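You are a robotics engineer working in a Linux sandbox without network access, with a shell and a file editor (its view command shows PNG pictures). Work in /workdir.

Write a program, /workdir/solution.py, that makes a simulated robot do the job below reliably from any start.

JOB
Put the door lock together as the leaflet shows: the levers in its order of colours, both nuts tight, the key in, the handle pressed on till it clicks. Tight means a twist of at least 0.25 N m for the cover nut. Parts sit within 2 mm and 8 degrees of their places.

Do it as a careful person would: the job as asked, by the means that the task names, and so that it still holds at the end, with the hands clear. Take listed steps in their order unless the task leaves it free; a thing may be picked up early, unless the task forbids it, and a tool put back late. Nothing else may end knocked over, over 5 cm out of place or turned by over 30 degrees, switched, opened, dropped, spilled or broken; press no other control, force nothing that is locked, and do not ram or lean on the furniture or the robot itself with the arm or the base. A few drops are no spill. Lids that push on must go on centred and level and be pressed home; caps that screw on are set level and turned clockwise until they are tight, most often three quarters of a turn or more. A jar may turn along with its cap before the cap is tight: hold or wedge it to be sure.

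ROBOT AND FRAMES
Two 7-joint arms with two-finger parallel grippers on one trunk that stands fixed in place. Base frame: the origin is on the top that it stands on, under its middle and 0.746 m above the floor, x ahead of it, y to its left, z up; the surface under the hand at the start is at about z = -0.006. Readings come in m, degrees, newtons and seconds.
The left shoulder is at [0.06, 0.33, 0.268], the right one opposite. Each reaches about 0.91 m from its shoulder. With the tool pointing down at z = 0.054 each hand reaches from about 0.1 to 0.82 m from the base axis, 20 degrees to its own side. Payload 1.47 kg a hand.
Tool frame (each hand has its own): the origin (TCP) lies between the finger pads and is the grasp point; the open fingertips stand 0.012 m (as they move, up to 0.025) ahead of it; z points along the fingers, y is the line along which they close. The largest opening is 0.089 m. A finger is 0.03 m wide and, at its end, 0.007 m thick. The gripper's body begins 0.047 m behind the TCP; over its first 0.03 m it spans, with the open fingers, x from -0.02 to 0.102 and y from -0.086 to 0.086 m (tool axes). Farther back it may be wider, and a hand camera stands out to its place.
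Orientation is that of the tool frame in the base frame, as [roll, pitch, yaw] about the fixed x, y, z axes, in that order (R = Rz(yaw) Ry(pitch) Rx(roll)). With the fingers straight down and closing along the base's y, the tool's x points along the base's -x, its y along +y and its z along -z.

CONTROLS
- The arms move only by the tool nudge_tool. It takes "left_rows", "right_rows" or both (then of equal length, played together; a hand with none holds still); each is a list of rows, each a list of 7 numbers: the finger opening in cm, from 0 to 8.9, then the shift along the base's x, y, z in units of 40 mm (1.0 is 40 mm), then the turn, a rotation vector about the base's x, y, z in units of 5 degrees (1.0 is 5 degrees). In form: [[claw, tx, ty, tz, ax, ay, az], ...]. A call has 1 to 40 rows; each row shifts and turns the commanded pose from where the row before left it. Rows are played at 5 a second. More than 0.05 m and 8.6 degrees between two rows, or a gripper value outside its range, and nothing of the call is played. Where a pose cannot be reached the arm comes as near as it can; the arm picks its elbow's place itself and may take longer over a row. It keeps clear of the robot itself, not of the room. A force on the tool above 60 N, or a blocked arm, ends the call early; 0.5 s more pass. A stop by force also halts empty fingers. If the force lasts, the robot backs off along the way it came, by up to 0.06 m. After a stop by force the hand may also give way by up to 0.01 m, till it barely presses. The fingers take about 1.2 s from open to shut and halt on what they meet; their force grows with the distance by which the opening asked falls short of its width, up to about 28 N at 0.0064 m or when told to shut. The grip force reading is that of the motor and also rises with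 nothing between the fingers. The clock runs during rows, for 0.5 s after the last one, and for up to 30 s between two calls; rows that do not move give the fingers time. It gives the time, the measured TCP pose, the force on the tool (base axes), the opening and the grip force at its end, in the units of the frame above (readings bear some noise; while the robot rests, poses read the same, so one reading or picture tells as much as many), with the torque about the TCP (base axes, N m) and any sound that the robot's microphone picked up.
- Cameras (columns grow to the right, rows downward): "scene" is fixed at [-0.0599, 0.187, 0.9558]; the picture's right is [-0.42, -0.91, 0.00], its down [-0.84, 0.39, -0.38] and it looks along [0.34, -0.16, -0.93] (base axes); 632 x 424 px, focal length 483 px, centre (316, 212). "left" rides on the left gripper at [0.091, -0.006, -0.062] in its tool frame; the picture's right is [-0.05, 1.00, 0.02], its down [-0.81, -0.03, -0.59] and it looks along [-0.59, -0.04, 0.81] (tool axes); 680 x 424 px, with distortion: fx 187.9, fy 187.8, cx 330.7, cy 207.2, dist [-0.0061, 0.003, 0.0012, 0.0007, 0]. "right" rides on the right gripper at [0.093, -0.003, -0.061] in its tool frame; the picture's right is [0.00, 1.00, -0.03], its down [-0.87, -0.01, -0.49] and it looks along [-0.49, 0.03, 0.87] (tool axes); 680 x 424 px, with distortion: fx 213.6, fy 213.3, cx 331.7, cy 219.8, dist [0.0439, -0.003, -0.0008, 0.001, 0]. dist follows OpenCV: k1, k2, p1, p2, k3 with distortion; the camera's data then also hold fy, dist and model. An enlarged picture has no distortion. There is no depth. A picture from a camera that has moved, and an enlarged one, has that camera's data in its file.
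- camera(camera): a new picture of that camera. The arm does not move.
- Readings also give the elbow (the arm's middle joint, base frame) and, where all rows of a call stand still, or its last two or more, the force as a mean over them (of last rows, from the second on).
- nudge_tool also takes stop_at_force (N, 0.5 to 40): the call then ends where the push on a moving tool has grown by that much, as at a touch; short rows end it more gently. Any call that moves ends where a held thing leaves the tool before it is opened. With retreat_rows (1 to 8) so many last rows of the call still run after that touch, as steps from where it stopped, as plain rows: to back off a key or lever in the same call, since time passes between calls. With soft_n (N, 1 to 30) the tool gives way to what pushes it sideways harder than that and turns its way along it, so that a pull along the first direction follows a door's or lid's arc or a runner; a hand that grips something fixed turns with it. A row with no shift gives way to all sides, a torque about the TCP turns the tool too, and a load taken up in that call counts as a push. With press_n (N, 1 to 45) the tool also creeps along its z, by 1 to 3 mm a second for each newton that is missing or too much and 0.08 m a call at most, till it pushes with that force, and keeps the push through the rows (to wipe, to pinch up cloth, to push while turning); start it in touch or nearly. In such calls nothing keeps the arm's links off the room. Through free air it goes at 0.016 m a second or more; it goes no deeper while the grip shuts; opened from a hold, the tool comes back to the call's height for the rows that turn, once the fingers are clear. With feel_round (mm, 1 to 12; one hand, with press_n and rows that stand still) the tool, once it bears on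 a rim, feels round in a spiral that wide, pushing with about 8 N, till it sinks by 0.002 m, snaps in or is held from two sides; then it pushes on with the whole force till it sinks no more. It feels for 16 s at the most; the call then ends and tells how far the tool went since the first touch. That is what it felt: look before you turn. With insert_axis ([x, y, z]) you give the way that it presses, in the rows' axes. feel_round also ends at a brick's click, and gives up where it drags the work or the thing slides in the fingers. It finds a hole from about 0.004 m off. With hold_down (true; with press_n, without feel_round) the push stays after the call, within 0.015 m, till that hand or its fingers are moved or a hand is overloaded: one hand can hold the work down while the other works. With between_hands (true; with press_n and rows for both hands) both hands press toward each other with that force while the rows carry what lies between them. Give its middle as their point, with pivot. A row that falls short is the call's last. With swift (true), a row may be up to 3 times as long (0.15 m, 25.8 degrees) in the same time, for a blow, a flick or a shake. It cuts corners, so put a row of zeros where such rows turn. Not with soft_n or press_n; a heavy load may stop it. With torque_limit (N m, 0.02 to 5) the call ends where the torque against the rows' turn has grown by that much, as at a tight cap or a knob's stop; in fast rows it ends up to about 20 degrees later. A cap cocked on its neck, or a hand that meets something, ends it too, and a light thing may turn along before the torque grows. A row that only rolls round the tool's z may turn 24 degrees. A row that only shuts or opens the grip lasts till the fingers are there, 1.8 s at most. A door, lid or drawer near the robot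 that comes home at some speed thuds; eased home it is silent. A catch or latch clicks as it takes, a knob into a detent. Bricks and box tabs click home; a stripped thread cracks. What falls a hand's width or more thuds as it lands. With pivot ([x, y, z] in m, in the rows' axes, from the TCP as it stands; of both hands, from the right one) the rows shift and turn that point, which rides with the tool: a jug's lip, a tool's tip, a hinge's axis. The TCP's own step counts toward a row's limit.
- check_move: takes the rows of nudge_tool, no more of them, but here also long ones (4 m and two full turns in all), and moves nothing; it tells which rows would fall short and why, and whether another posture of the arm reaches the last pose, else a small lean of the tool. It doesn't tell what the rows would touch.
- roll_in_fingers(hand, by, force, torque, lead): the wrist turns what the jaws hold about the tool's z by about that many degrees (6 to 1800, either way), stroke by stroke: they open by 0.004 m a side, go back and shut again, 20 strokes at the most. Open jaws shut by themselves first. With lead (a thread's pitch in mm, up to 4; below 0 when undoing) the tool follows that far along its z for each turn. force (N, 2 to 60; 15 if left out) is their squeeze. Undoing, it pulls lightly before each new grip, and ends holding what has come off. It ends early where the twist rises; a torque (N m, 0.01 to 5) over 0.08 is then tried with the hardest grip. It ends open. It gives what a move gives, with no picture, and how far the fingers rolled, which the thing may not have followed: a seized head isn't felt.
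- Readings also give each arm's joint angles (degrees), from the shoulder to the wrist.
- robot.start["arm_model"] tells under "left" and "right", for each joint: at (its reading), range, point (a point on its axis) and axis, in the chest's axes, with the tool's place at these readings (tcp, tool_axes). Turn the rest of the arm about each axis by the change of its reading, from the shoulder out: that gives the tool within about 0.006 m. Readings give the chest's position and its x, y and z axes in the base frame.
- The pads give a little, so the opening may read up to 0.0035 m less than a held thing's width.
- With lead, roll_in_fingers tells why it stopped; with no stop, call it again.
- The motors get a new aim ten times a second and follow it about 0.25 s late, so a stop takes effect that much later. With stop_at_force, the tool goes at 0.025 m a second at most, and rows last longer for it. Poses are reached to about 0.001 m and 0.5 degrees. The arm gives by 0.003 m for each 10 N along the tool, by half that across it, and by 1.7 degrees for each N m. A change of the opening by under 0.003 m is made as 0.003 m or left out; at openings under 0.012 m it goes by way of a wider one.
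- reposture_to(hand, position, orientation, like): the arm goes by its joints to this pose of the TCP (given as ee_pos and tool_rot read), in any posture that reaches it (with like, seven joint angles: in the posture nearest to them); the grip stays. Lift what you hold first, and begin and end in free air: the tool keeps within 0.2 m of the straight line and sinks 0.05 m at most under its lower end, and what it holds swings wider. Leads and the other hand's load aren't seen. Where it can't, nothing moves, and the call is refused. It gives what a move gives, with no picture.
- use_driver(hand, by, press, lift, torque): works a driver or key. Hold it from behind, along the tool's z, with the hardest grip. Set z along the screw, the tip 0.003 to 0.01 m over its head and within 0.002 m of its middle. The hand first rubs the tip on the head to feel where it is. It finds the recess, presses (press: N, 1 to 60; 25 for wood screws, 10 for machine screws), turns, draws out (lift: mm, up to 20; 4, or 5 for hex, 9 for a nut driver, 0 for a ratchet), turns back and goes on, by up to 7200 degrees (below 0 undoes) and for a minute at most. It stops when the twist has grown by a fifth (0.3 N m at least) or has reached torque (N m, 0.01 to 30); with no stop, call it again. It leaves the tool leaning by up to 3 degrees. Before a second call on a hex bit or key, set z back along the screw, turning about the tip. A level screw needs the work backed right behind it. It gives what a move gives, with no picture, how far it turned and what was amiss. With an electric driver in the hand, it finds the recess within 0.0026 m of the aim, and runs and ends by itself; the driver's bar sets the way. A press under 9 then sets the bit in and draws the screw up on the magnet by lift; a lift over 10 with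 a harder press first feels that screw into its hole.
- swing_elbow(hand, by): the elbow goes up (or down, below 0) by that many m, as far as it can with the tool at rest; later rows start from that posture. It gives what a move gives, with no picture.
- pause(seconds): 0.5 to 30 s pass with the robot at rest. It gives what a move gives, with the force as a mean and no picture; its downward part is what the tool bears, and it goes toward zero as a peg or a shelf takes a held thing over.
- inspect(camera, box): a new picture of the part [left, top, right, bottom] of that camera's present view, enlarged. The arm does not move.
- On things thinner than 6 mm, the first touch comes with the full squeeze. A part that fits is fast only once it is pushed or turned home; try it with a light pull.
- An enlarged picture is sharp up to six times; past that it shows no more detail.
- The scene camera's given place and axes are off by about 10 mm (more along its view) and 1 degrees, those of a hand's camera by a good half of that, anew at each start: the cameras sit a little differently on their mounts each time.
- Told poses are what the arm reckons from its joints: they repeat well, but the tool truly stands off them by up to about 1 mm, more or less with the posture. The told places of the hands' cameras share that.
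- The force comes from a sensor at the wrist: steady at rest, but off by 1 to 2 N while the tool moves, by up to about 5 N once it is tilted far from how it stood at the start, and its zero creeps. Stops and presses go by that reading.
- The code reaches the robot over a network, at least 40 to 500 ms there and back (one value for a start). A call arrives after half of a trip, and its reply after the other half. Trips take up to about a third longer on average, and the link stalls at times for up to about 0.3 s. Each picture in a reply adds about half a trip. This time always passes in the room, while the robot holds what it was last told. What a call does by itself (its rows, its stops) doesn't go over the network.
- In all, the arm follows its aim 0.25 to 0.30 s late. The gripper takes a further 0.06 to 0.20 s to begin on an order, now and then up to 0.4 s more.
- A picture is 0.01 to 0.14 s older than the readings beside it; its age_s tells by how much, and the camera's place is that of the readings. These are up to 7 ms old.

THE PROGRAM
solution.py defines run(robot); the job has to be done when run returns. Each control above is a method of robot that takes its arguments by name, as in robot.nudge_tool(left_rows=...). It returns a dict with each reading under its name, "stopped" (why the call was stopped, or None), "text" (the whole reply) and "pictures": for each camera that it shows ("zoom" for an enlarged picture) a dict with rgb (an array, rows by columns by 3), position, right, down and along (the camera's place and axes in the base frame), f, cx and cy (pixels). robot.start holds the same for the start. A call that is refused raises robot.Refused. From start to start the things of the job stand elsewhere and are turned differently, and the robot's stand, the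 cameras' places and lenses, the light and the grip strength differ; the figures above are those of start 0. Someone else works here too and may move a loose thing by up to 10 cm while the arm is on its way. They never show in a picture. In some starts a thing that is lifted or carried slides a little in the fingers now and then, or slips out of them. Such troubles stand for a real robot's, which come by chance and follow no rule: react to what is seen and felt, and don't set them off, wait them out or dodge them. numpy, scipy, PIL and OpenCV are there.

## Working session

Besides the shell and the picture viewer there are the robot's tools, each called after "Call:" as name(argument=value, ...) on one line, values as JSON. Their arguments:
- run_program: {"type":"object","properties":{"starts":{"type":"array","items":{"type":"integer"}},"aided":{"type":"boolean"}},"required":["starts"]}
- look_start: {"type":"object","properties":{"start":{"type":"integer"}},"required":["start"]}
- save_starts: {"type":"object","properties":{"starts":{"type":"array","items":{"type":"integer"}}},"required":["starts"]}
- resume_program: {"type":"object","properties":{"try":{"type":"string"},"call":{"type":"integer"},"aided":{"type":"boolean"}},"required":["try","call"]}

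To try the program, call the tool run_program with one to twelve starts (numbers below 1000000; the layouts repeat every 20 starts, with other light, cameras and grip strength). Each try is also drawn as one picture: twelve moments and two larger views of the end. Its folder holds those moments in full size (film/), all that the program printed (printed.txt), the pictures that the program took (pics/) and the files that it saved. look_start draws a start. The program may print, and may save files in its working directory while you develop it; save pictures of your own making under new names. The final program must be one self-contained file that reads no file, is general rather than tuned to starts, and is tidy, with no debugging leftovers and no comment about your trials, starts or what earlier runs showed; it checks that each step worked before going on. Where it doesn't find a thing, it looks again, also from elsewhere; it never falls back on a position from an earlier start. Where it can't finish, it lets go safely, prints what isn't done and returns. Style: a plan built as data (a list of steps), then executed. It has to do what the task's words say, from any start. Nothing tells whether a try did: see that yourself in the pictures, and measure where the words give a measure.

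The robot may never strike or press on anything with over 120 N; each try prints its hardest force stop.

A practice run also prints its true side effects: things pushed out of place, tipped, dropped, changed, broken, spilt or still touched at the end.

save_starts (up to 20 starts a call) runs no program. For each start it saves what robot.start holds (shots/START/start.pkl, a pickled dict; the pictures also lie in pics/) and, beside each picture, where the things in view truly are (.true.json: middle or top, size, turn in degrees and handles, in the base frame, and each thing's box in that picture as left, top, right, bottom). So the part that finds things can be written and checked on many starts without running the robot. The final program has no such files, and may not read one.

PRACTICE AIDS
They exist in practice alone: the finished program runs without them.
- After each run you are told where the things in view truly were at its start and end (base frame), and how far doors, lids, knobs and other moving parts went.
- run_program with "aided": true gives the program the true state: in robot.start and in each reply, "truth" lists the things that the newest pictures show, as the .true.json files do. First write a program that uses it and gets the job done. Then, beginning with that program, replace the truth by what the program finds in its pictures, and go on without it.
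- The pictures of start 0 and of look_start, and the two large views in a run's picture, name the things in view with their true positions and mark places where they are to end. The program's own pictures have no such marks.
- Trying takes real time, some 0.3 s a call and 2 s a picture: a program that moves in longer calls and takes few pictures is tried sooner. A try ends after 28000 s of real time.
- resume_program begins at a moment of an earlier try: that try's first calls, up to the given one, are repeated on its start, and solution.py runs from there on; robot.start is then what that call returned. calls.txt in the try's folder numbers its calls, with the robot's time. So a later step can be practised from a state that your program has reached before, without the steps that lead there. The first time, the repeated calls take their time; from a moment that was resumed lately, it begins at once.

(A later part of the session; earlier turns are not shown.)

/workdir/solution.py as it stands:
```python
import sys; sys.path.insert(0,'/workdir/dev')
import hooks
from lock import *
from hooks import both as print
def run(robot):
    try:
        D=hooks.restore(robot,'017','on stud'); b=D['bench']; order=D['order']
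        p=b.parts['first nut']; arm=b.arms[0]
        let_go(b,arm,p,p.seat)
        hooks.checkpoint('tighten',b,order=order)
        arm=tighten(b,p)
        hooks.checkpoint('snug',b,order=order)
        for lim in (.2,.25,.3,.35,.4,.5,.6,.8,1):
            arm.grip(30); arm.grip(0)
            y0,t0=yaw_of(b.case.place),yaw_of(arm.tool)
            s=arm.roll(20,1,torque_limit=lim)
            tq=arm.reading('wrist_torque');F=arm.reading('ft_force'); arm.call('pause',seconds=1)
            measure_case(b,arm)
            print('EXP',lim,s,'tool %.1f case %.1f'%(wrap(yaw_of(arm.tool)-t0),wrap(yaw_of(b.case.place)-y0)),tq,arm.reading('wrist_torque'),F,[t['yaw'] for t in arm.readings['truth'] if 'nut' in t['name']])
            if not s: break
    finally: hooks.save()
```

```bash
cd /workdir && ls src dev && wc -l src/* && cat build.sh && cat src/55_arm.py src/60_parts.py
```

```text
dev:
__pycache__
a.png
b.png
ba.py
hooks.py
kin0.py
ld.py
leaf.pkl
lg.sh
lib0.py
lock.py
m0.png
m1.py
m1.txt
m11.npy
m12.png
m18.png
m2.py
m3.py
m4.py
m6.png
meas.py
mfit.py
mk.sh
mont.py
o1.txt
o2.txt
ortho0.py
resume.tpl
sph.py
survey_data.py
t1.py
t2.py
t3.py
t4.py
t5.py
t6.py
t7.py
t8.py
t9.py
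tn.py
tp.py
tr.py
tt20.pkl
tt21.pkl
tt22.pkl
tt23.pkl
tt24.pkl
tt25.pkl
tt26.pkl
tt27.pkl
tt28.pkl
tt29.pkl
tt30.pkl
tt31.pkl
tt32.pkl
tt33.pkl
tt34.pkl
tt35.pkl
tt36.pkl
tt37.pkl
tt38.pkl
tt39.pkl
x11.npy

src:
10_geometry.py
20_kinematics.py
30_shapes.py
35_drawings.py
40_vision.py
45_search.py
50_room.py
55_arm.py
60_parts.py
65_bench.py
70_steps.py
75_nuts.py
   71 src/10_geometry.py
   80 src/20_kinematics.py
  164 src/30_shapes.py
  146 src/35_drawings.py
  138 src/40_vision.py
   89 src/45_search.py
  105 src/50_room.py
  153 src/55_arm.py
  106 src/60_parts.py
  179 src/65_bench.py
  173 src/70_steps.py
   92 src/75_nuts.py
 1496 total
#!/bin/bash
# concatenates src/*.py into dev/lock.py; with "final" also into solution.py
cd /workdir
python3 - <<'P'
import glob
open('dev/lock.py','w').write('\n\n'.join(open(f).read() for f in sorted(glob.glob('src/*.py'))))
P
[ "$1" = final ] && cp dev/lock.py solution.py
true
# ---------------------------------------------------------------- driving an arm

WIDE_OPEN = 89.0
BARE_HAND = np.array([(x, y, 25.0) for x in (-16, 16) for y in (-45, 45)] + [(102, 0, -47)])


class Setback(Exception):
    """Something went wrong that a fresh attempt may mend."""


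def camera_pose(picture):
    T = pose(*1000 * np.asarray(picture["position"]))
    T[:3, :3] = Rotation.from_matrix(np.c_[picture["right"], picture["down"], picture["along"]]).as_matrix()
    return T


class Arm:
    """One arm with its gripper and its camera."""

    def __init__(self, robot, hand, readings, room):
        self.robot, self.hand, self.readings, self.room = robot, hand, readings, room
        self.other = self.part = self.hold = self.held = None
        self.aim = self.tool = self.told_pose()
        self.opening, self.calibrated = WIDE_OPEN, False
        self.lens = robot.camera(camera=hand)["pictures"][hand]
        self.told_mount = self.mount = inv(self.tool) @ camera_pose(self.lens)

    def reading(self, name):
        return np.array(self.readings[f"{self.hand}_{name}"], float)

    def told_pose(self):
        T = pose(*1000 * self.reading("ee_pos"))
        T[:3, :3] = Rotation.from_euler("xyz", self.reading("tool_rot"), degrees=True).as_matrix()
        return T

    @property
    def joints(self):
        return self.reading("joint angles") * JOINT_SIGN[self.hand]

    @property
    def gap(self):
        return 1000 * float(self.reading("finger_gap"))

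    @property
    def load(self):
        """Points of the hand and of what it holds, in the tool's frame."""
        return BARE_HAND if self.part is None else np.vstack([BARE_HAND, apply(self.held, self.part.shape.sample(40))])

    def call(self, control, **arguments):
        try:
            reply = getattr(self.robot, control)(**arguments)
        except self.robot.Refused as refusal:
            raise Setback(f"the robot refused {control}: {refusal}") from refusal
        self.readings.update(reply)
        self.tool = self.told_pose()
        return reply

    def move(self, *targets, step=25.0, turn=8.0, **options):
        """Goes straight through the tool poses, by at most `step` and `turn` a row."""
        rows = []
        for a, b in itertools.pairwise((self.aim, *targets)):
            shift, swing = b[:3, 3] - a[:3, 3], turn_of(b @ inv(a))
            n = int(max(norm(shift) / step, norm(swing) / turn)) + 1
            rows += [[self.opening / 10, *(shift / 40 / n).tolist(), *(swing / 5 / n).tolist()]] * n
        for first in range(0, len(rows), 40):
            reply = self.call("nudge_tool", **{f"{self.hand}_rows": rows[first:first + 40]}, **options)
            if reply["stopped"]:
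                break
        arrived = not reply["stopped"] and "press_n" not in options and norm((self.tool - targets[-1])[:3, 3]) < 3
        self.aim = targets[-1] if arrived else self.tool
        if not arrived and not options:
            raise Setback(f"the {self.hand} hand did not get there: {reply['stopped'] or 'out of reach'}")
        return reply

    def lower(self, depth, force=4.0, step=1.0):
        """Goes straight down until it touches something; tells whether it did."""
        return bool(self.move(pose(z=-depth) @ self.aim, step=step, stop_at_force=force)["stopped"])

    def roll(self, angle, turn=23.0, **options):
        """Turns about the fingers' axis, clockwise from behind; tells whether it was stopped."""
        halves = (self.aim @ pose(yaw=share * angle) for share in (0.5, 1))
        return bool(self.move(*halves, turn=turn, **options)["stopped"])

    def rise(self):
        """Lifts the hand and its load straight up, clear of the things on the table."""
        lack = self.room.table + HOVER - apply(self.aim, self.load)[:, 2].min()
        if lack > 1:
            self.move(pose(z=lack / 3) @ self.aim, step=8)
            self.move(pose(z=2 * lack / 3) @ self.aim)

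    def grip(self, opening):
        if opening != self.opening:
            self.opening = float(opening)
            self.call("nudge_tool", **{f"{self.hand}_rows": [[self.opening / 10] + [0.0] * 6]})

    def follow(self, stations):
        for q in stations:
            T = link_poses(self.hand, q)[-1]
            reply = self.call("reposture_to", hand=self.hand, position=(T[:3, 3] / 1000).tolist(),
                              orientation=Rotation.from_matrix(T[:3, :3]).as_euler("xyz", degrees=True).tolist(),
                              like=(q * JOINT_SIGN[self.hand]).tolist())
            self.aim = self.tool if reply["stopped"] else T
            if reply["stopped"]:
                raise Setback(f"the {self.hand} arm was stopped: {reply['stopped']}")

    def go(self, goal):
        """Goes to a posture through free air."""
        other = arm_spheres(self.other.hand, self.other.joints)[:2]
        stations = route(self.room, self.hand, self.joints, goal, self.load, other)
        if not stations:
            raise Setback(f"the {self.hand} arm finds no free way")
        self.follow(stations)

    def travel(self, goal):
        """Goes to a posture once the other arm is out of the way."""
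        other = self.other
        if norm(other.joints - HOME[other.hand]) > 20:
            other.go(HOME[other.hand])
        self.go(goal)

    def look(self, points, margin=1.1):
        """An enlarged picture that holds as many of the points as the camera sees."""
        lens = self.lens
        ahead = apply(inv(self.tool @ self.mount), points)
        ahead = np.clip(ahead / np.maximum(ahead[:, 2:], 1), -2, 2)
        matrix = np.array([[lens["f"], 0, lens["cx"]], [0, lens.get("fy", lens["f"]), lens["cy"]], [0, 0, 1]])
        uv = cv2.projectPoints(ahead, np.zeros(3), np.zeros(3), matrix, np.array(lens.get("dist", [0] * 5), float))[0]
        size = np.array(lens["rgb"].shape[1::-1])
        low, high = np.clip([uv.min((0, 1)), uv.max((0, 1))], 0, size)
        half = size * np.clip(margin * ((high - low) / size).max(), 1 / 6, 0.9) / 2
        middle = np.clip((low + high) / 2, half, size - half)
        frame = np.rint(np.r_[middle - half, middle + half]).astype(int).tolist()
        picture = self.call("inspect", camera=self.hand, box=frame)["pictures"]["zoom"]
        self.tool = tool = camera_pose(picture) @ inv(self.told_mount)
        return View(picture["rgb"], tool @ self.mount, picture["f"], np.array([picture["cx"], picture["cy"]]) - 0.5,
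                    draw_fingers(self.gap).weighted(0).moved(tool), tool)

    def calibrate(self):
        """Finds how the camera truly sits on the hand from pictures of the fingers."""
        if self.calibrated:
            return
        self.grip(WIDE_OPEN)
        fingers = draw_fingers(self.gap)
        points = fingers.edges[:, :3]
        views = [replace(self.look(apply(self.tool, points[side * points[:, 1] > 0]), 1.4), screens=Shape())
                 for side in (-1, 1)]
        tool, slack = views[-1].tool, (4, 4, 4, 0.6, 0.6, 0.6)
        starts = (tool @ pose(*shift) for shift in itertools.product((-9, -3, 3, 9), repeat=3))
        best = max((fit(fingers, start, views, slack, 8) for start in starts), key=lambda f: f.score)
        best = fit(fingers, best.pose, views, slack, 1)
        if best.score < 0.55:
            raise Setback(f"the {self.hand} camera cannot make out the fingers")
        self.mount, self.calibrated = inv(best.pose) @ tool @ self.mount, True
# ---------------------------------------------------------------- the parts, their grips and their seats

LEVER_HUES = {"red": 355, "yellow": 45, "green": 120, "blue": 222}
LEVER_LABEL = np.array([(x, y, LEVER_THICKNESS) for x in range(11, 22, 2) for y in range(-4, 7, 2)])


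@dataclass
class Grip:
    """The point between the fingertips and the tool's heading, in a part's frame, and the width that is held."""
    frame: np.ndarray
    width: float

    @property
    def tool(self):
        return self.frame @ DOWN @ pose(z=-fingertip(self.width))


def grips(point, width, *headings):
    return [Grip(pose(*point, heading), width) for heading in headings]


def resized(T, size):
    return pose(*T[:3, 3] * (size - 1)) @ T


@dataclass(eq=False)
class Part:
    """A thing on the table.

    seat: its place in the case's frame; entry: the height in that frame at which it may first touch on its way in;
    period: the turn after which it looks the same, 0 if it is round; rest: its height over the table at the start;
    berth: middle and radius of the area on the stand where it waits; flat: the fingertips feel for what it lies on;
    drop: how far over its seat the fingers run out of room; mate: the part that it goes onto.
    """
    name: str
    shape: Shape
    seat: np.ndarray = field(default_factory=pose)
    entry: float = RIM
    grips: list = ()
    period: float = 360
    rest: float = 0.0
    berth: tuple = None
    flat: bool = False
    drop: float = 0.0
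    mate: str = None
    soft: bool = False
    wobble: float = 0.5
    colour: str = None
    place: np.ndarray = None
    fitted: np.ndarray = None
    lost: bool = True

    def scaled(self, size):
        return replace(self, shape=self.shape.scaled(size), seat=resized(self.seat, size), entry=self.entry * size,
                       grips=[Grip(resized(grip.frame, size), grip.width * size) for grip in self.grips],
                       rest=self.rest * size)

    @property
    def middle(self):
        points = self.shape.edges[:, :3]
        return (points.min(0) + points.max(0)) / 2

    def alike(self, T):
        """The poses in which it looks as it does in T."""
        return [T @ pose(yaw=yaw) for yaw in range(0, 360, self.period or 15)]

    def nearest_seat(self, T):
        """Of the poses in which it is seated, the one that is turned most like T."""
        return min(self.alike(self.seat), key=lambda seat: abs(yaw_of(inv(seat) @ T)))


def list_parts(size):
    parts = [
        Part("case", draw_case()),
        Part("stand", draw_stand()),
        Part("cover", draw_cover(), pose(z=RIM), 39.5,
             grips((4, -5.8, 3.8), 15.13, 0, 180) + grips((7.7, -3, 3.8), 32.63, 90, -90), rest=15.5),
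        Part("latch bolt", draw_latch(), pose(56.4, 31.0, FLOOR), RIM, grips((14.8, -1.5, 10.5), 29.63, 90, -90)),
        Part("dead bolt", draw_dead_bolt(), pose(52.2, -11.65, FLOOR), RIM, grips((16.75, 0, 6), 33.5, 90, -90)),
        *(Part(f"{colour} lever", draw_lever(), pose(*PIVOT, 6.2), RIM, grips((41, 0, 0.2), 24.9, 0, 180),
               rest=15, flat=True, colour=colour) for colour in LEVER_HUES),
        Part("rose", draw_rose(), pose(*HUB, LID), 59.4, grips((0, 0, 1.2), 40.6, 0), 0, flat=True, mate="spindle"),
        Part("follower", draw_follower(), pose(*HUB, FLOOR), RIM,
             grips((0, 0, 16), 18.3, 0, 180) + grips((0, 0, 20), 18.3, 90, -90)),
        *(Part(f"{which} nut", draw_nut(), pose(*stud, LID + THREAD), 39.5, grips((0, 0, 12), 22.9, 0), 0)
          for which, stud in zip(("first", "second"), STUDS)),
        Part("spacer", draw_spacer(), pose(*PIVOT, 17.2), RIM, grips((0, 0, 0.6), 15.56, 0), 0, flat=True),
        Part("handle", draw_handle(), pose(*HUB, 35.4), 59.4, grips((-12, 0, 31), 17.8, 0, 180),
             rest=STAND_TOP, berth=(15, 30, 40), mate="spindle"),
        Part("spring", draw_spring(), pose(41.7, 26.1, 14.1), 28, grips((0, 0, -2.6), 27.4, 90), 180,
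             rest=26.3, berth=(50, -16, 38), drop=10, soft=True),
        Part("key", draw_key(), pose(*KEYWAY, FLOOR), LID, grips((0, 0, 52), 4.6, 90, -90),
             rest=2.9, berth=(-14.75, -18.35, 5), mate="cover"),
        Part("spindle", draw_spindle(), pose(*HUB, FLOOR), LID, grips((0, 0, 43), 7.68, 0), 90,
             rest=2.9, berth=(-67.7, -18.3, 5), mate="follower", wobble=2),
    ]
    return {part.name: part.scaled(size) for part in parts}


def colour_of(pixels):
    """The lever colour that the pixels show, if any."""
    if len(pixels):
        hue, saturation, _ = cv2.cvtColor(np.float32([[np.median(pixels, axis=0)]]), cv2.COLOR_RGB2HSV)[0, 0]
        if saturation > 0.08:
            return min(LEVER_HUES, key=lambda colour: abs(wrap(hue - LEVER_HUES[colour])))
    return None
```

```bash
cd /workdir && cat src/65_bench.py src/70_steps.py
```

```text
# ---------------------------------------------------------------- finding things on the bench

SURVEY_X, SURVEY_HEIGHT = 330.0, 400.0


def overhead(x, y, z, yaws=range(0, 360, 30)):
    """Camera poses that look straight down; at yaw 0 the hand is on the camera's left."""
    return [pose(x, y, z, yaw + 180) @ DOWN for yaw in yaws]


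def around(point, reach):
    return np.array([(*corner, 0) for corner in rectangle(-reach, reach, -reach, reach)]) + point


class Bench:
    """The two arms, and what is known of the things on the table."""

    def __init__(self, robot):
        self.room, self.size, self.parts = Room(), 1.0, list_parts(1.0)
        readings = dict(robot.start)
        left, right = self.arms = [Arm(robot, hand, readings, self.room) for hand in HANDS]
        left.other, right.other = right, left
        centres, radii, _ = arm_spheres(right.hand, right.joints)
        self.room.right = min(self.room.right, (centres[:, 1] - radii).min())
        self.views, self.mistakes = [], []

    @property
    def case(self):
        return self.parts["case"]

    def visit(self, cameras):
        """Brings the hand that gets there most easily to one of the camera poses."""
        options = [(*self.room.best_posture(arm.hand, camera @ inv(arm.mount)), arm)
                   for camera in cameras for arm in self.arms if arm.part is None]
        options = [(cost + norm(q - arm.joints) / 300, q, arm) for cost, q, arm in options if cost < np.inf]
        for _, q, arm in sorted(options, key=lambda option: option[0])[:4]:
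            with contextlib.suppress(Setback):
                arm.travel(q)
                arm.grip(WIDE_OPEN)
                arm.calibrate()
                return arm
        raise Setback("no camera gets to where it should look")

    def sweep(self, x, y, yaws):
        """Pictures of a strip across the table, if a camera gets over it."""
        with contextlib.suppress(Setback):
            arm = self.visit(overhead(x, y, SURVEY_HEIGHT, yaws))
            for across, along in itertools.product(((-340, 20), (-20, 340)), ((-300, -50), (-70, 180))):
                tile = [(*corner, SURVEY_HEIGHT) for corner in rectangle(*across, *along)]
                self.views.append(arm.look(apply(arm.tool @ arm.mount, tile), 1.0))

    def gauge(self):
        """Finds the case; seen from several heights, it tells the parts' size and the table's height."""
        shape = draw_case()
        chart = Chart(self.views, (10, -800), (640, 540), 2.5)
        rough = chart.candidates(shape, self.room.table, height_slack=6, stretch=0.03)[0]
        x, y, self.room.table = rough.pose[:3, 3]
        self.room.right = min(self.room.right, y - 100)
        lows = [pose(x, y, self.room.table + 85, yaw) @ pose(-15) @ DOWN for yaw in range(0, 360, 30)]
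        cost, q, arm, low = min(((*self.room.best_posture(arm.hand, pose(z=120) @ low, low), arm, low)
                                 for arm in self.arms for low in lows), key=lambda option: option[0])
        if rough.score < 0.45 or cost == np.inf:
            raise Setback("the case is not to be found")
        arm.travel(q)
        arm.calibrate()
        eyes, fits = [], [rough]
        for height in (120, 80, 40, 0):
            arm.move(pose(z=height) @ low)
            view = arm.look(apply(rough.pose, shape.sample(200)))
            fits.append(fit(shape.scaled(rough.size), fits[-1].pose, [view], (4, 4, 4, 0.5, 0.5, 2), 6))
            eyes.append(view.camera[:3, 3])
            if fits[-1].score < 0.45:
                raise Setback("the case is not where it was seen")
        arm.rise()
        rays = np.array([found.pose[:3, 3] for found in fits[1:]]) - eyes
        spread = rays - rays.mean(0)
        stretch = -np.sum(spread * eyes) / np.sum(spread ** 2)
        x, y, self.room.table = eyes[-1] + stretch * rays[-1]
        self.size = stretch * rough.size
        self.parts = list_parts(self.size)
        self.note(self.case, pose(x, y, self.room.table, yaw_of(fits[-1].pose)))

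    def note(self, part, place):
        part.place, part.lost = place, False

    def free_of_others(self, part, points):
        """Which points lie neither on another thing nor where this part was sought in vain."""
        free = self.room.distance(points) > -60
        for other in self.parts.values():
            if other is not part and not other.lost and other.fitted is None and not (part.berth and other.name == "stand"):
                edges = other.shape.edges[:, :2]
                free &= box_distance(apply(inv(other.place), points)[..., :2], edges.min(0), edges.max(0)) > 2
        for name, spot in self.mistakes:
            free &= (norm(points[..., :2] - spot[:2]) > 6) | (name != part.name)
        return free

    def find(self, part, chart):
        """Searches a chart for a part, and notes where it is."""
        yaws, allowed = (0, part.period), lambda points: self.free_of_others(part, points)
        if part.berth:
            stand = self.parts["stand"].place
            middle = apply(stand, (*np.multiply(part.berth[:2], self.size), part.rest))
            yaws, allowed = yaw_of(stand) + np.array([-45, 45]), lambda points: norm(points - middle) < part.berth[2]
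        for found in chart.candidates(part.shape, self.room.table + part.rest, yaws, 8, allowed):
            label = apply(found.pose, LEVER_LABEL)
            view = max(chart.views, key=lambda view: view.merit(label).sum())
            if found.score > 0.36 and part.colour in (None, colour_of(view.colours(label))):
                self.note(part, found.pose)
                return found

    def close_chart(self, point, reach, cell):
        """A chart of the table round a point, from fresh pictures."""
        arm = self.visit(overhead(*point[:2], self.room.table + 300))
        views = [arm.look(around(corner, 0.6 * reach), 1.0) for corner in around(point, reach / 2)]
        return Chart(views, point - reach, point + reach, cell)

    def find_parts(self):
        y = self.case.place[1, 3]
        chart = Chart(self.views, (10, y - 520), (640, y + 520))
        for part in self.parts.values():
            if part.lost and not part.berth:
                self.find(part, chart)
        if not self.parts["stand"].lost:
            chart = self.close_chart(apply(self.parts["stand"].place, (0, 10, 40)), 110, 0.7)
            for part in self.parts.values():
                if part.lost and part.berth:
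                    self.find(part, chart)

    def seek(self, part):
        if not self.find(part, self.close_chart(apply(part.place, part.middle), 200, 1.0)):
            raise Setback(f"the {part.name} is not to be found")
        self.fence()

    def read_leaflet(self, shift=0.0):
        """Finds the leaflet, and reads the order of the levers' colours from its panels."""
        y = self.case.place[1, 3] + shift
        arm = self.visit([pose(320, y, 380, -90) @ rotation(0, 48) @ DOWN @ pose(yaw=roll)
                          for roll in (0, 30, 150, 180, 210, 330)])
        views = [arm.look(apply(arm.tool @ arm.mount, around((x, 0, 400), 200)), 1.0) for x in (-160, 160)]
        chart = Chart(self.views + views, (400, y - 400), (760, y + 400), 2.5)
        fits = []
        for size in np.arange(0.8, 1.2, 0.02):
            sheet = draw_leaflet().scaled(size)
            for guess in chart.search(Shape(sheet.edges[sheet.edges[:, 2] < 175 * size]), self.room.table, (-120, -60), 2):
                found = fit(sheet, guess, views, (4, 4, 1, 0.3, 0.3, 2), 8, 0.01)
                fits.append(replace(found, size=size * found.size))
        best = max(fits, key=lambda found: found.score * min(found.seen, 500))
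        if best.score < 0.62:
            raise Setback("the leaflet is not to be found")
        sheet = best.pose @ LEAFLET_SLOPE
        self.room.blocks["leaflet"] = sheet, best.size * np.array([-222, 0, -300]), best.size * np.array([222, 322, 0])
        self.room.back = apply(sheet, (0, 322 * best.size, 0))[0] + 20
        order = []
        for label in LEAFLET_LABELS:
            patch = apply(sheet, best.size * np.vstack([around((*label, 0), reach) for reach in (0.5, 1, 1.5, 2, 2.5)]))
            order.append(colour_of(np.vstack([view.colours(patch) for view in views + [arm.look(patch)]])))
        if set(order) != set(LEVER_HUES):
            raise Setback("the leaflet's colours cannot be read")
        return order

    def fence(self):
        """Keeps the arms away from whatever stands to the left of this job's things."""
        left = max(apply(part.place, part.middle)[1] for part in self.parts.values() if not part.lost)
        sheet, low, high = UNSEEN_LEAFLET
        self.room.blocks["other leaflet"] = sheet, low, (-left - 70, *high[1:])
        self.room.blocks["other job"] = pose(), (130, left + 70, -50), (700, 1200, self.room.table + CLUTTER)

    def survey(self):
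        for y, yaw in ((250, 180), (20, 0), (-190, 0)):
            self.sweep(SURVEY_X, y, [yaw])
        self.gauge()
        if self.case.place[1, 3] < -100:
            self.sweep(SURVEY_X, self.room.right + 60, [0])
        order = self.read_leaflet()
        self.find_parts()
        self.fence()
        self.room.right = min(self.room.right, *(apply(part.place, part.shape.edges[:, :3])[:, 1].min() - 130
                                                 for part in self.parts.values() if not part.lost))
        return order
# ---------------------------------------------------------------- handling the parts

def assembly(bench, but=None):
    """The case with what is in it so far, in the case's frame."""
    return sum((part.shape.moved(part.fitted).weighted(0.5) for part in bench.parts.values()
                if part.fitted is not None and part is not but), bench.case.shape)


def obstacles(bench, but):
    """Points on all things other than one."""
    shapes = [part.shape.moved(part.place) for part in bench.parts.values()
              if part not in (but, bench.case) and not part.lost and part.fitted is None]
    return sum(shapes, assembly(bench).moved(bench.case.place)).surface()


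def leeway(tool, gap, points):
    """How near the hand comes to the points."""
    points = apply(inv(tool), points)
    points[:, 1] = np.abs(points[:, 1])
    near = points[box_distance(points, (-20, 0, -100), (102, gap / 2 + 42, 25)) < 20]
    return min(box_distance(near, *corners).min(initial=20) for corners in hand_boxes(gap))


def approach(bench, arm, part, place, grip):
    """The cheapest way for an arm to hold a part at a place: cost, the part's pose, and the posture over it."""
    points, options = obstacles(bench, part), []
    for T in part.alike(place):
        low = T @ grip.tool
        strain, q = bench.room.best_posture(arm.hand, pose(z=bench.room.table + HOVER + 5 - T[2, 3]) @ low, low)
        options.append((strain + 3 * np.exp(-leeway(low, grip.width + 5, points) / 2), T, q))
    return min(options, key=lambda option: option[0])


def choose(bench, part):
    """The arm and the grip that suit both where the part lies and where it goes."""
    options = []
    for arm, grip in itertools.product(bench.arms, part.grips):
        cost, place, q = approach(bench, arm, part, part.place, grip)
        cost += approach(bench, arm, part, bench.case.place @ part.seat, grip)[0]
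        options.append((cost, arm, grip, place, q))
    cost, *choice = min(options, key=lambda option: option[0])
    if cost == np.inf:
        raise Setback(f"no hand can bring the {part.name} to its seat")
    return choice


def measure(arm, name, shape, guess, slack, reach):
    found = fit(shape, guess, [arm.look(apply(guess, shape.sample(200)), 1.2)], slack, reach)
    if found.score < 0.2:
        raise Setback(f"the {name} is not where it should be")
    return found.pose


def measure_loose(bench, arm, part, reach):
    """Looks where a part lies on the table; if it is not there, it counts as lost."""
    part.lost = True
    slack = reach / 2, reach / 2, 0.7, 0.3, 0.3, reach / 2 if part.period else 0.01
    bench.note(part, measure(arm, part.name, part.shape, part.place, slack, reach))


def measure_held(arm):
    """Looks how the part sits in the fingers."""
    frame = arm.hold.frame
    guess = arm.tool @ arm.held @ frame
    found = measure(arm, arm.part.name, arm.part.shape.moved(inv(frame)), guess, (1.5, 0.3, 0.5, 0.5, 1.5, 0.7), 3)
    arm.held = inv(arm.tool) @ found @ inv(frame)


def screens(bench, arm, but=None):
    """What may hide things in the case from an arm's camera, in the case's frame."""
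    shape = assembly(bench, but)
    if arm.part:
        shape += arm.part.shape.moved(inv(bench.case.place) @ arm.tool @ arm.held)
    return shape.weighted(0)


def measure_case(bench, arm):
    case, shape = bench.case, Shape(assembly(bench).edges, screens(bench, arm).solids)
    case.lost = True
    bench.note(case, measure(arm, case.name, shape, case.place, (2, 2, 1, 0.1, 0.1, 2), 4))


def measure_fitted(bench, arm, part, guess):
    """Looks how a part sits in the case."""
    frame = pose(*part.middle)
    shape = (part.shape + screens(bench, arm, part).moved(inv(guess))).moved(inv(frame))
    slack = 1.5, 1.5, 0.3, part.wobble, part.wobble, 3 if part.period else 0.01
    found = measure(arm, part.name, shape, bench.case.place @ guess @ frame, slack, 4)
    part.fitted = inv(bench.case.place) @ found @ inv(frame)


def pick(bench, part):
    if part.lost:
        bench.seek(part)
    arm, grip, part.place, q = choose(bench, part)
    arm.travel(q)
    arm.calibrate()
    arm.grip(grip.width + np.clip(leeway(part.place @ grip.tool, grip.width, obstacles(bench, part)), 5, 12))
    top = part.shape.edges[:, 2].max() - grip.frame[2, 3]
    for height, reach in ((15, 5), (3, 2)):
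        measure_loose(bench, arm, part, reach)
        arm.move(pose(z=top + height) @ part.place @ grip.tool)
    if part.flat:
        arm.lower(top + 6, 3, 0.6)
    elif arm.lower(top + 3, 5, 3):
        raise Setback(f"the fingers met something beside the {part.name}")
    arm.grip(grip.width - 3 if part.soft else 0)
    arm.part, arm.hold, arm.held = part, grip, pose(z=(arm.tool - part.place @ grip.tool)[2, 3]) @ inv(grip.tool)
    measure_held(arm)
    arm.rise()
    measure_held(arm)
    print("held", (grip.tool @ arm.held)[:3, 3], turn_of(grip.tool @ arm.held))
    return arm


def entrance(bench, arm, part, seat):
    """The pose in which a part starts on its way in, by the case and by the part that it goes onto."""
    measure_case(bench, arm)
    T = pose(z=part.entry - seat[2, 3]) @ seat
    if part.mate:
        mate = bench.parts[part.mate]
        measure_fitted(bench, arm, mate, mate.fitted)
        T = mate.fitted @ inv(mate.nearest_seat(mate.fitted)) @ T
    return bench.case.place @ pose(*T[:2, 3], part.entry, yaw_of(T))


def offer(bench, arm, part):
    """Brings the held part just over its entry; gives its seat in the case's frame."""
    _, place, q = approach(bench, arm, part, bench.case.place @ part.seat, arm.hold)
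    seat = inv(bench.case.place) @ place
    arm.travel(q)
    for height in (15, 3):
        measure_held(arm)
        arm.move(pose(z=height) @ entrance(bench, arm, part, seat) @ inv(arm.held))
    return seat


def lead_in(bench, arm, part, seat):
    def height():
        T = inv(bench.case.place @ seat) @ arm.tool @ arm.held
        print("depth", T[:3, 3], turn_of(T))
        return T[2, 3] - part.drop

    if arm.lower(height() + 2) and height() > 3:
        measure_held(arm)
        arm.move(arm.aim, press_n=5, feel_round=3)
        measure_held(arm)
        if height() > 2:
            raise Setback(f"the {part.name} does not go in")


def let_go(bench, arm, part, seat):
    arm.grip(arm.hold.width + 5)
    arm.part = None
    arm.rise()
    part.fitted = seat
    measure_case(bench, arm)
    measure_fitted(bench, arm, part, seat)
    print("FITTED", part.name, (inv(seat) @ part.fitted)[:3, 3], turn_of(inv(seat) @ part.fitted))


def set_in(bench, part):
    for _ in range(3):
        try:
            arm = pick(bench, part)
            break
        except Setback as setback:
            print(setback)
            for arm in bench.arms:
                arm.rise()
    seat = offer(bench, arm, part)
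    lead_in(bench, arm, part, seat)
    let_go(bench, arm, part, seat)
```

```bash
cd /workdir && cat src/75_nuts.py dev/hooks.py dev/resume.tpl dev/mk.sh dev/lg.sh dev/ld.py; cat solution.py
```

```text
# ---------------------------------------------------------------- tightening a nut with both hands

@dataclass
class Stance:
    """An arm at work: its tool's pose, the posture from which it comes in, how far it rolls, and the room it takes."""
    arm: Arm
    tool: np.ndarray
    outside: np.ndarray
    stroke: float
    strain: float
    spheres: tuple


def stances(bench, arm, tools, stroke=0.0):
    """The stances for those of the tool poses that the arm can get to and roll in, easiest first."""
    found = []
    for tool in tools:
        strain, outside = bench.room.best_posture(arm.hand, pose(z=50) @ tool @ pose(z=-25), tool)
        if strain < np.inf:
            sweep = nearest_posture(arm.hand, tool, outside) + np.outer(np.arange(0, stroke + 1, 30) - stroke / 2, np.eye(7)[6])
            centres, radii, links = arm_spheres(arm.hand, sweep)
            spheres = centres[:, links < 8].reshape(-1, 3), np.tile(radii[links < 8], len(sweep))
            found.append(Stance(arm, tool, outside, stroke, strain + bench.room.strain(arm.hand, sweep).mean(), spheres))
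    return sorted(found, key=lambda stance: stance.strain)


def pressing_tools(bench, nut):
    """Poses in which shut fingers, leaning away from the nut, hover over a corner of the cover."""
    points = obstacles(bench, None)
    points = points[points[:, 2] > bench.room.table + LID + 3]
    body = list(itertools.product((-20, 102), (-45, 45), (-47, -100)))
    for corner in np.array(rectangle(-58, 58, -36, 36)):
        away = corner - nut.seat[:2, 3]
        for swing, lean, roll in itertools.product((-60, -30, 0, 30, 60), (20, 35, 50), range(0, 360, 30)):
            tool = (bench.case.place @ pose(*corner, LID + 16, np.degrees(np.arctan2(away[1], away[0])) + swing)
                    @ rotation(1, lean) @ DOWN @ pose(z=-fingertip(0), yaw=roll))
            if norm(away) > 60 and apply(tool, body)[:, 2].min() > bench.room.table + 42:
                if leeway(pose(z=-12) @ tool, 0, points) > 10:
                    yield tool


def choose_stances(bench, nut):
    """The stances of the arm that turns the nut and of the one that keeps the lock from turning."""
    home = bench.case.place @ pose(z=-THREAD) @ nut.seat
    turning, pressing = [T @ nut.grips[0].tool for T in nut.alike(home)], list(pressing_tools(bench, nut))
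    options = [(np.inf, None, None, 0)]
    for arm in bench.arms:
        for turner, holder in itertools.product(stances(bench, arm, turning, 90), stances(bench, arm.other, pressing)):
            gap = sphere_gap(*turner.spheres, *holder.spheres)
            if gap > 12:
                options.append((turner.strain + holder.strain + 30 * np.exp(-gap / 20), turner, holder, gap))
    cost, turner, holder, gap = min(options, key=lambda option: option[0])
    print("stances", len(pressing), len(options), cost, gap)
    if cost == np.inf:
        raise Setback(f"there is no room for both hands at the {nut.name}")
    return turner, holder


def hold_down(stance):
    arm = stance.arm
    arm.grip(0)
    arm.go(stance.outside)
    arm.move(pose(z=15) @ stance.tool, stance.tool, step=12)
    if not arm.lower(20, 4, 1.5):
        raise Setback("the cover is not under the fingers")
    arm.lower(8, 15, 0.7)


def tighten(bench, nut):
    turner, holder = choose_stances(bench, nut)
    arm, grip = turner.arm, nut.grips[0]
    heading = yaw_of(inv(bench.case.place) @ turner.tool)
    arm.travel(turner.outside)
    arm.calibrate()
    arm.grip(grip.width + 7)
    for height in (20, -THREAD):
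        measure_case(bench, arm)
        measure_fitted(bench, arm, nut, nut.fitted)
        arm.move(bench.case.place @ pose(*nut.fitted[:2, 3], nut.seat[2, 3] + height, heading) @ grip.tool, step=12)
    hold_down(holder)
    arm.roll(-turner.stroke / 2)
    for k in range(int(9 * 360 / turner.stroke)):
        arm.grip(0)
        stopped = arm.roll(turner.stroke, torque_limit=0.2)
        print(arm.joints, arm.reading("wrist_torque"), holder.arm.reading("ft_force"))
        if stopped:
            return arm
        arm.grip(grip.width + 7)
        arm.roll(-turner.stroke)
        measure_case(bench, arm)
        measure_fitted(bench, arm, nut, pose(z=-PITCH * turner.stroke / 360) @ nut.fitted)
        print("nut", nut.fitted[2, 3] - LID * bench.size, (inv(arm.tool) @ bench.case.place @ nut.fitted)[:3, 3])
"""dev only: logs calls, stores views and checkpoints"""
import pickle,time,os,glob,sys,traceback,numpy as np,cv2
import lock as K
np.set_printoptions(precision=2,suppress=True,linewidth=200)
import builtins
LOG=open('log.txt','a',buffering=1)
def print(*a): builtins.print(*a,file=LOG)
def both(*a): print('PRINT',*a); STATE['echo'] and builtins.print(*a)
K.print=both
VIEWS=[];FITS=[];STATE={'tag':'','verbose':True,'echo':False};CK={}
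def pack(v,**k):
    return dict(jpg=cv2.imencode('.jpg',v.rgb[...,::-1],[cv2.IMWRITE_JPEG_QUALITY,96,cv2.IMWRITE_JPEG_SAMPLING_FACTOR,cv2.IMWRITE_JPEG_SAMPLING_FACTOR_444])[1],camera=v.camera,focal=v.focal,centre=v.centre,tool=v.tool,**k)
_look=K.Arm.look
def look(self,*a,**k):
    v=_look(self,*a,**k); v.n=len(VIEWS)
    VIEWS.append(pack(v,hand=self.hand,gap=self.gap,tag=STATE['tag'],call=N[0],q={h:np.array(self.readings[h+'_joint angles'])*K.JOINT_SIGN[h] for h in K.HANDS},truth=self.readings.get('truth')))
    return v
K.Arm.look=look
_call=K.Arm.call
N=[2]
def call(self,control,**a):
    N[0]+=1
    try: r=_call(self,control,**a)
    except K.Setback as e: print('   #%d REFUSED'%N[0],e); raise
    if control in('inspect','camera'): return r
    ex=[l for l in r['text'].split('\n') if l.strip() and not l.startswith(('left_','right_','chest','time_s')) and 'allow' not in l]
    o={k:v for k,v in a.items() if not k.endswith('rows') and k not in('hand','position','orientation','like')}
    if STATE['verbose'] or r['stopped']:
        print('   #%d t%.0f %s %s'%(N[0],self.readings['time_s'],self.hand[0],control[:5]),self.tool[:3,3].round(1),'g%.1f'%self.gap,'F',self.reading('ft_force'),*( [self.joints.round(),'cl%.0f'%self.room.clearance(self.hand,self.joints)] if control=='reposture_to' else []),o or '',' '.join(ex).replace(': the force on the tool changed by as much as was asked; the commanded pose now lies on the row\'s line, as far along as the tool got',' TOUCH')[:500])
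    return r
K.Arm.call=call
_move=K.Arm.move
MISS=[]
def move(self,*t,**k):
    r=_move(self,*t,**k)
    if not r['stopped']: MISS.append((N[0],*(self.tool-t[-1])[:3,3],*K.turn_of(self.tool@K.inv(t[-1]))))
    return r
K.Arm.move=move
_follow=K.Arm.follow
def follow(self,st):
    _follow(self,st); MISS.append((-N[0],*(self.tool-self.aim)[:3,3],*K.turn_of(self.tool@K.inv(self.aim))))
K.Arm.follow=follow
_fit=K.fit
def fit(shape,guess,views,*a,**k):
    f=_fit(shape,guess,views,*a,**k); fr=sys._getframe(1); who=fr.f_code.co_name
    if who not in('candidates','calibrate','read_leaflet','<genexpr>','<listcomp>','find_leaflet'):
        D=K.inv(guess)@f.pose; name=fr.f_locals.get('name',who)
        print('      fit%d v%s %s: %.2f seen %.0f'%(len(FITS),getattr(views[-1],'n','?'),name,f.score,f.seen),D[:3,3],K.turn_of(D),'' if abs(f.size-1)<1e-4 else 'size %.4f'%f.size)
        FITS.append(dict(name=name,shape=K.Shape(shape.edges.astype(np.float32),shape.solids),guess=guess,views=[getattr(v,'n',None) for v in views],fit=f,args=(a,k)))
    return f
K.fit=fit
_cand=K.Chart.candidates
def cand(self,*a,**k):
    R=_cand(self,*a,**k); p=sys._getframe(1).f_locals.get('part')
    print('   cand',p.name if p else '',' '.join('%.2f(%d,%d,%d)'%(f.score,*f.pose[:2,3],K.yaw_of(f.pose)) for f in R[:5]))
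    return R
K.Chart.candidates=cand
K.Arm.__getstate__=lambda s:{k:({a:b for a,b in v.items() if a!='pictures'} if k=='readings' else dict(v,rgb=np.zeros((424,680,0))) if k=='lens' else v) for k,v in s.__dict__.items() if k!='robot'}
K.Bench.__getstate__=lambda s:dict(s.__dict__,views=[])
def checkpoint(tag,bench,**k):
    STATE['tag']=tag; CK[tag]=pickle.dumps(dict(bench=bench,N=N[0],**k)); print('== %s call %d cpu %.0f'%(tag,N[0],time.process_time()))
def restore(robot,run,tag):
    D=pickle.loads(pickle.load(open(glob.glob('/workdir/runs/%s*/ck.pkl'%run)[0],'rb'))[tag]); b=D['bench']
    r=dict(robot.pause(seconds=.5)); N[0]=D['N']+1
    for a in b.arms: a.robot,a.readings=robot,r; a.tool=a.told_pose()
    new=K.list_parts(b.size)
    for n,p in new.items():
        for f in KEEP:
            if hasattr(b.parts[n],f): setattr(p,f,getattr(b.parts[n],f))
    for a in b.arms:
        if a.part: a.part=new[a.part.name]
    b.parts=new
    return D
KEEP=('place','fitted','lost')
def save(**k):
    pickle.dump(CK,open('ck.pkl','wb')); pickle.dump(dict(views=VIEWS,fits=FITS,miss=MISS,**k),open('views.pkl','wb'))
import sys; sys.path.insert(0,'/workdir/dev')
import hooks
from lock import *
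def run(robot):
    try:
        D=hooks.restore(robot,'@RUN@','@TAG@'); b=D['bench']; order=D['order']
        for k,c in enumerate(order): b.parts[c+' lever'].seat[2,3]+=k*LEVER_THICKNESS*b.size
        L=['latch bolt','follower','spring','dead bolt']+[c+' lever' for c in order]+['spacer','cover']
        for n in L[L.index('@TAG@'):]:
            hooks.checkpoint(n,b,order=order)
            set_in(b,b.parts[n])
        hooks.checkpoint('first nut',b,order=order)
    finally: hooks.save(truth=robot.start.get('truth'))
#!/bin/bash
# mk.sh run tag : writes a dev solution.py that resumes from that checkpoint
cd /workdir; ./build.sh
sed "s/@RUN@/$1/; s/@TAG@/$2/" dev/resume.tpl > solution.py
grep "== $2 " runs/$1*/log.txt; ls -d runs/$1*
#!/bin/bash
# short log: without plain moves
cut -c1-${2:-400} /workdir/runs/$1*/log.txt | grep -v -E "(nudge|repos).*\] +$|repos.*cl[0-9]+ +$"
from lock import *
import pickle,glob,time
from mont import mont
np.set_printoptions(precision=2,suppress=True,linewidth=170)
def unpack(d):
    v=View(np.ascontiguousarray(cv2.imdecode(d['jpg'],1)[...,::-1]),d['camera'],d['focal'],d['centre'],draw_fingers(d['gap']).weighted(0).moved(d['tool']),d['tool']);v.d=d;return v
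def load(n,s=None):
    f=glob.glob('/workdir/runs/%03d_start%s/views.pkl'%(n,s or '*'))[0]; return pickle.load(open(f,'rb'))
def draw(shape,T,v,k=1,gam=1,im=None):
    if im is None: im=cv2.resize((255*(v.rgb/255.)**gam).astype(np.uint8),None,fx=k,fy=k,interpolation=cv2.INTER_CUBIC)
    P=Probes(*probe(shape,T,v,1))
    if len(P.points):
        b=P.nearest(np.zeros(len(P.points)),1.6*(.1+.5*P.pixel))[1]
        for u,x in zip(v.project(apply(T,P.points)),b): cv2.circle(im,tuple(np.rint(((u+.5)*k-.5)*8).astype(int)),6,(0,255,0) if x>.5 else (255,0,0),-1,cv2.LINE_AA,3)
    return im
from tr import truth
def survey(s):
    f=sorted(glob.glob('/workdir/runs/00[679]_start%d/views.pkl'%s))[-1];D=pickle.load(open(f,'rb'))
    V=[unpack(d) for d in D['views']];T=truth(s%20)
    for d in D['views']:
        for t in d['truth'] or []:
            if not any(o['name']==t['name'] for o in T): T.append(t)
    TT={}
    for d in D['views'][::-1]+[D]:
        for t in d['truth'] or []:
            n=t['name']
            if n in TT and n=='cover nut' and norm(np.subtract(TT[n]['centre'],t['centre']))>.01: n+=' 2'
            TT.setdefault(n,t)
    return V,TT
def rectv(v,F,xr,yr,k=3,gam=.7):
    xs=np.arange(xr[0],xr[1],1/k);ys=np.arange(yr[1],yr[0],-1/k)
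    P=np.stack([*np.meshgrid(xs,ys),np.zeros((len(ys),len(xs)))],-1)
    return np.uint8(255*(cv2.remap(v.rgb,v.project(apply(F,P)).astype(np.float32),None,cv2.INTER_CUBIC)/255)**gam)
def tpose(t,z=None): return pose(t['centre'][0]*1000,t['centre'][1]*1000,t['foot_top_z'][0]*1000 if z is None else z,t['yaw'])
def show(D,ids,out='a.png',cols=3,scale=1,gam=.7,plain=False):
    ims=[]
    for i in ids:
        F=D['fits'][i];v=unpack(D['views'][F['views'][-1]])
        im=draw(Shape() if plain else Shape(F['shape'].edges.astype(float),F['shape'].solids).scaled(F['fit'].size),F['fit'].pose,v,1,gam)
        cv2.putText(im,'%d %s %.2f'%(i,F['name'],F['fit'].score),(4,20),0,.7,(0,255,255),2);ims.append(im)
    mont(ims,out,cols,scale)
def showv(D,ids,out='a.png',cols=3,scale=1,gam=.7):
    ims=[]
    for i in ids:
        im=np.uint8(255*(unpack(D['views'][i]).rgb/255)**gam);cv2.putText(im,'v%d'%i,(4,20),0,.7,(0,255,255),2);ims.append(im)
    mont(ims,out,cols,scale)
def ck(run,tag): return pickle.loads(pickle.load(open(glob.glob('/workdir/runs/%s*/ck.pkl'%run)[0],'rb'))[tag])
import sys; sys.path.insert(0,'/workdir/dev')
import hooks
from lock import *
from hooks import both as print
def run(robot):
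    try:
        D=hooks.restore(robot,'017','on stud'); b=D['bench']; order=D['order']
        p=b.parts['first nut']; arm=b.arms[0]
        let_go(b,arm,p,p.seat)
        hooks.checkpoint('tighten',b,order=order)
        arm=tighten(b,p)
        hooks.checkpoint('snug',b,order=order)
        for lim in (.2,.25,.3,.35,.4,.5,.6,.8,1):
            arm.grip(30); arm.grip(0)
            y0,t0=yaw_of(b.case.place),yaw_of(arm.tool)
            s=arm.roll(20,1,torque_limit=lim)
            tq=arm.reading('wrist_torque');F=arm.reading('ft_force'); arm.call('pause',seconds=1)
            measure_case(b,arm)
            print('EXP',lim,s,'tool %.1f case %.1f'%(wrap(yaw_of(arm.tool)-t0),wrap(yaw_of(b.case.place)-y0)),tq,arm.reading('wrist_torque'),F,[t['yaw'] for t in arm.readings['truth'] if 'nut' in t['name']])
            if not s: break
    finally: hooks.save()
```

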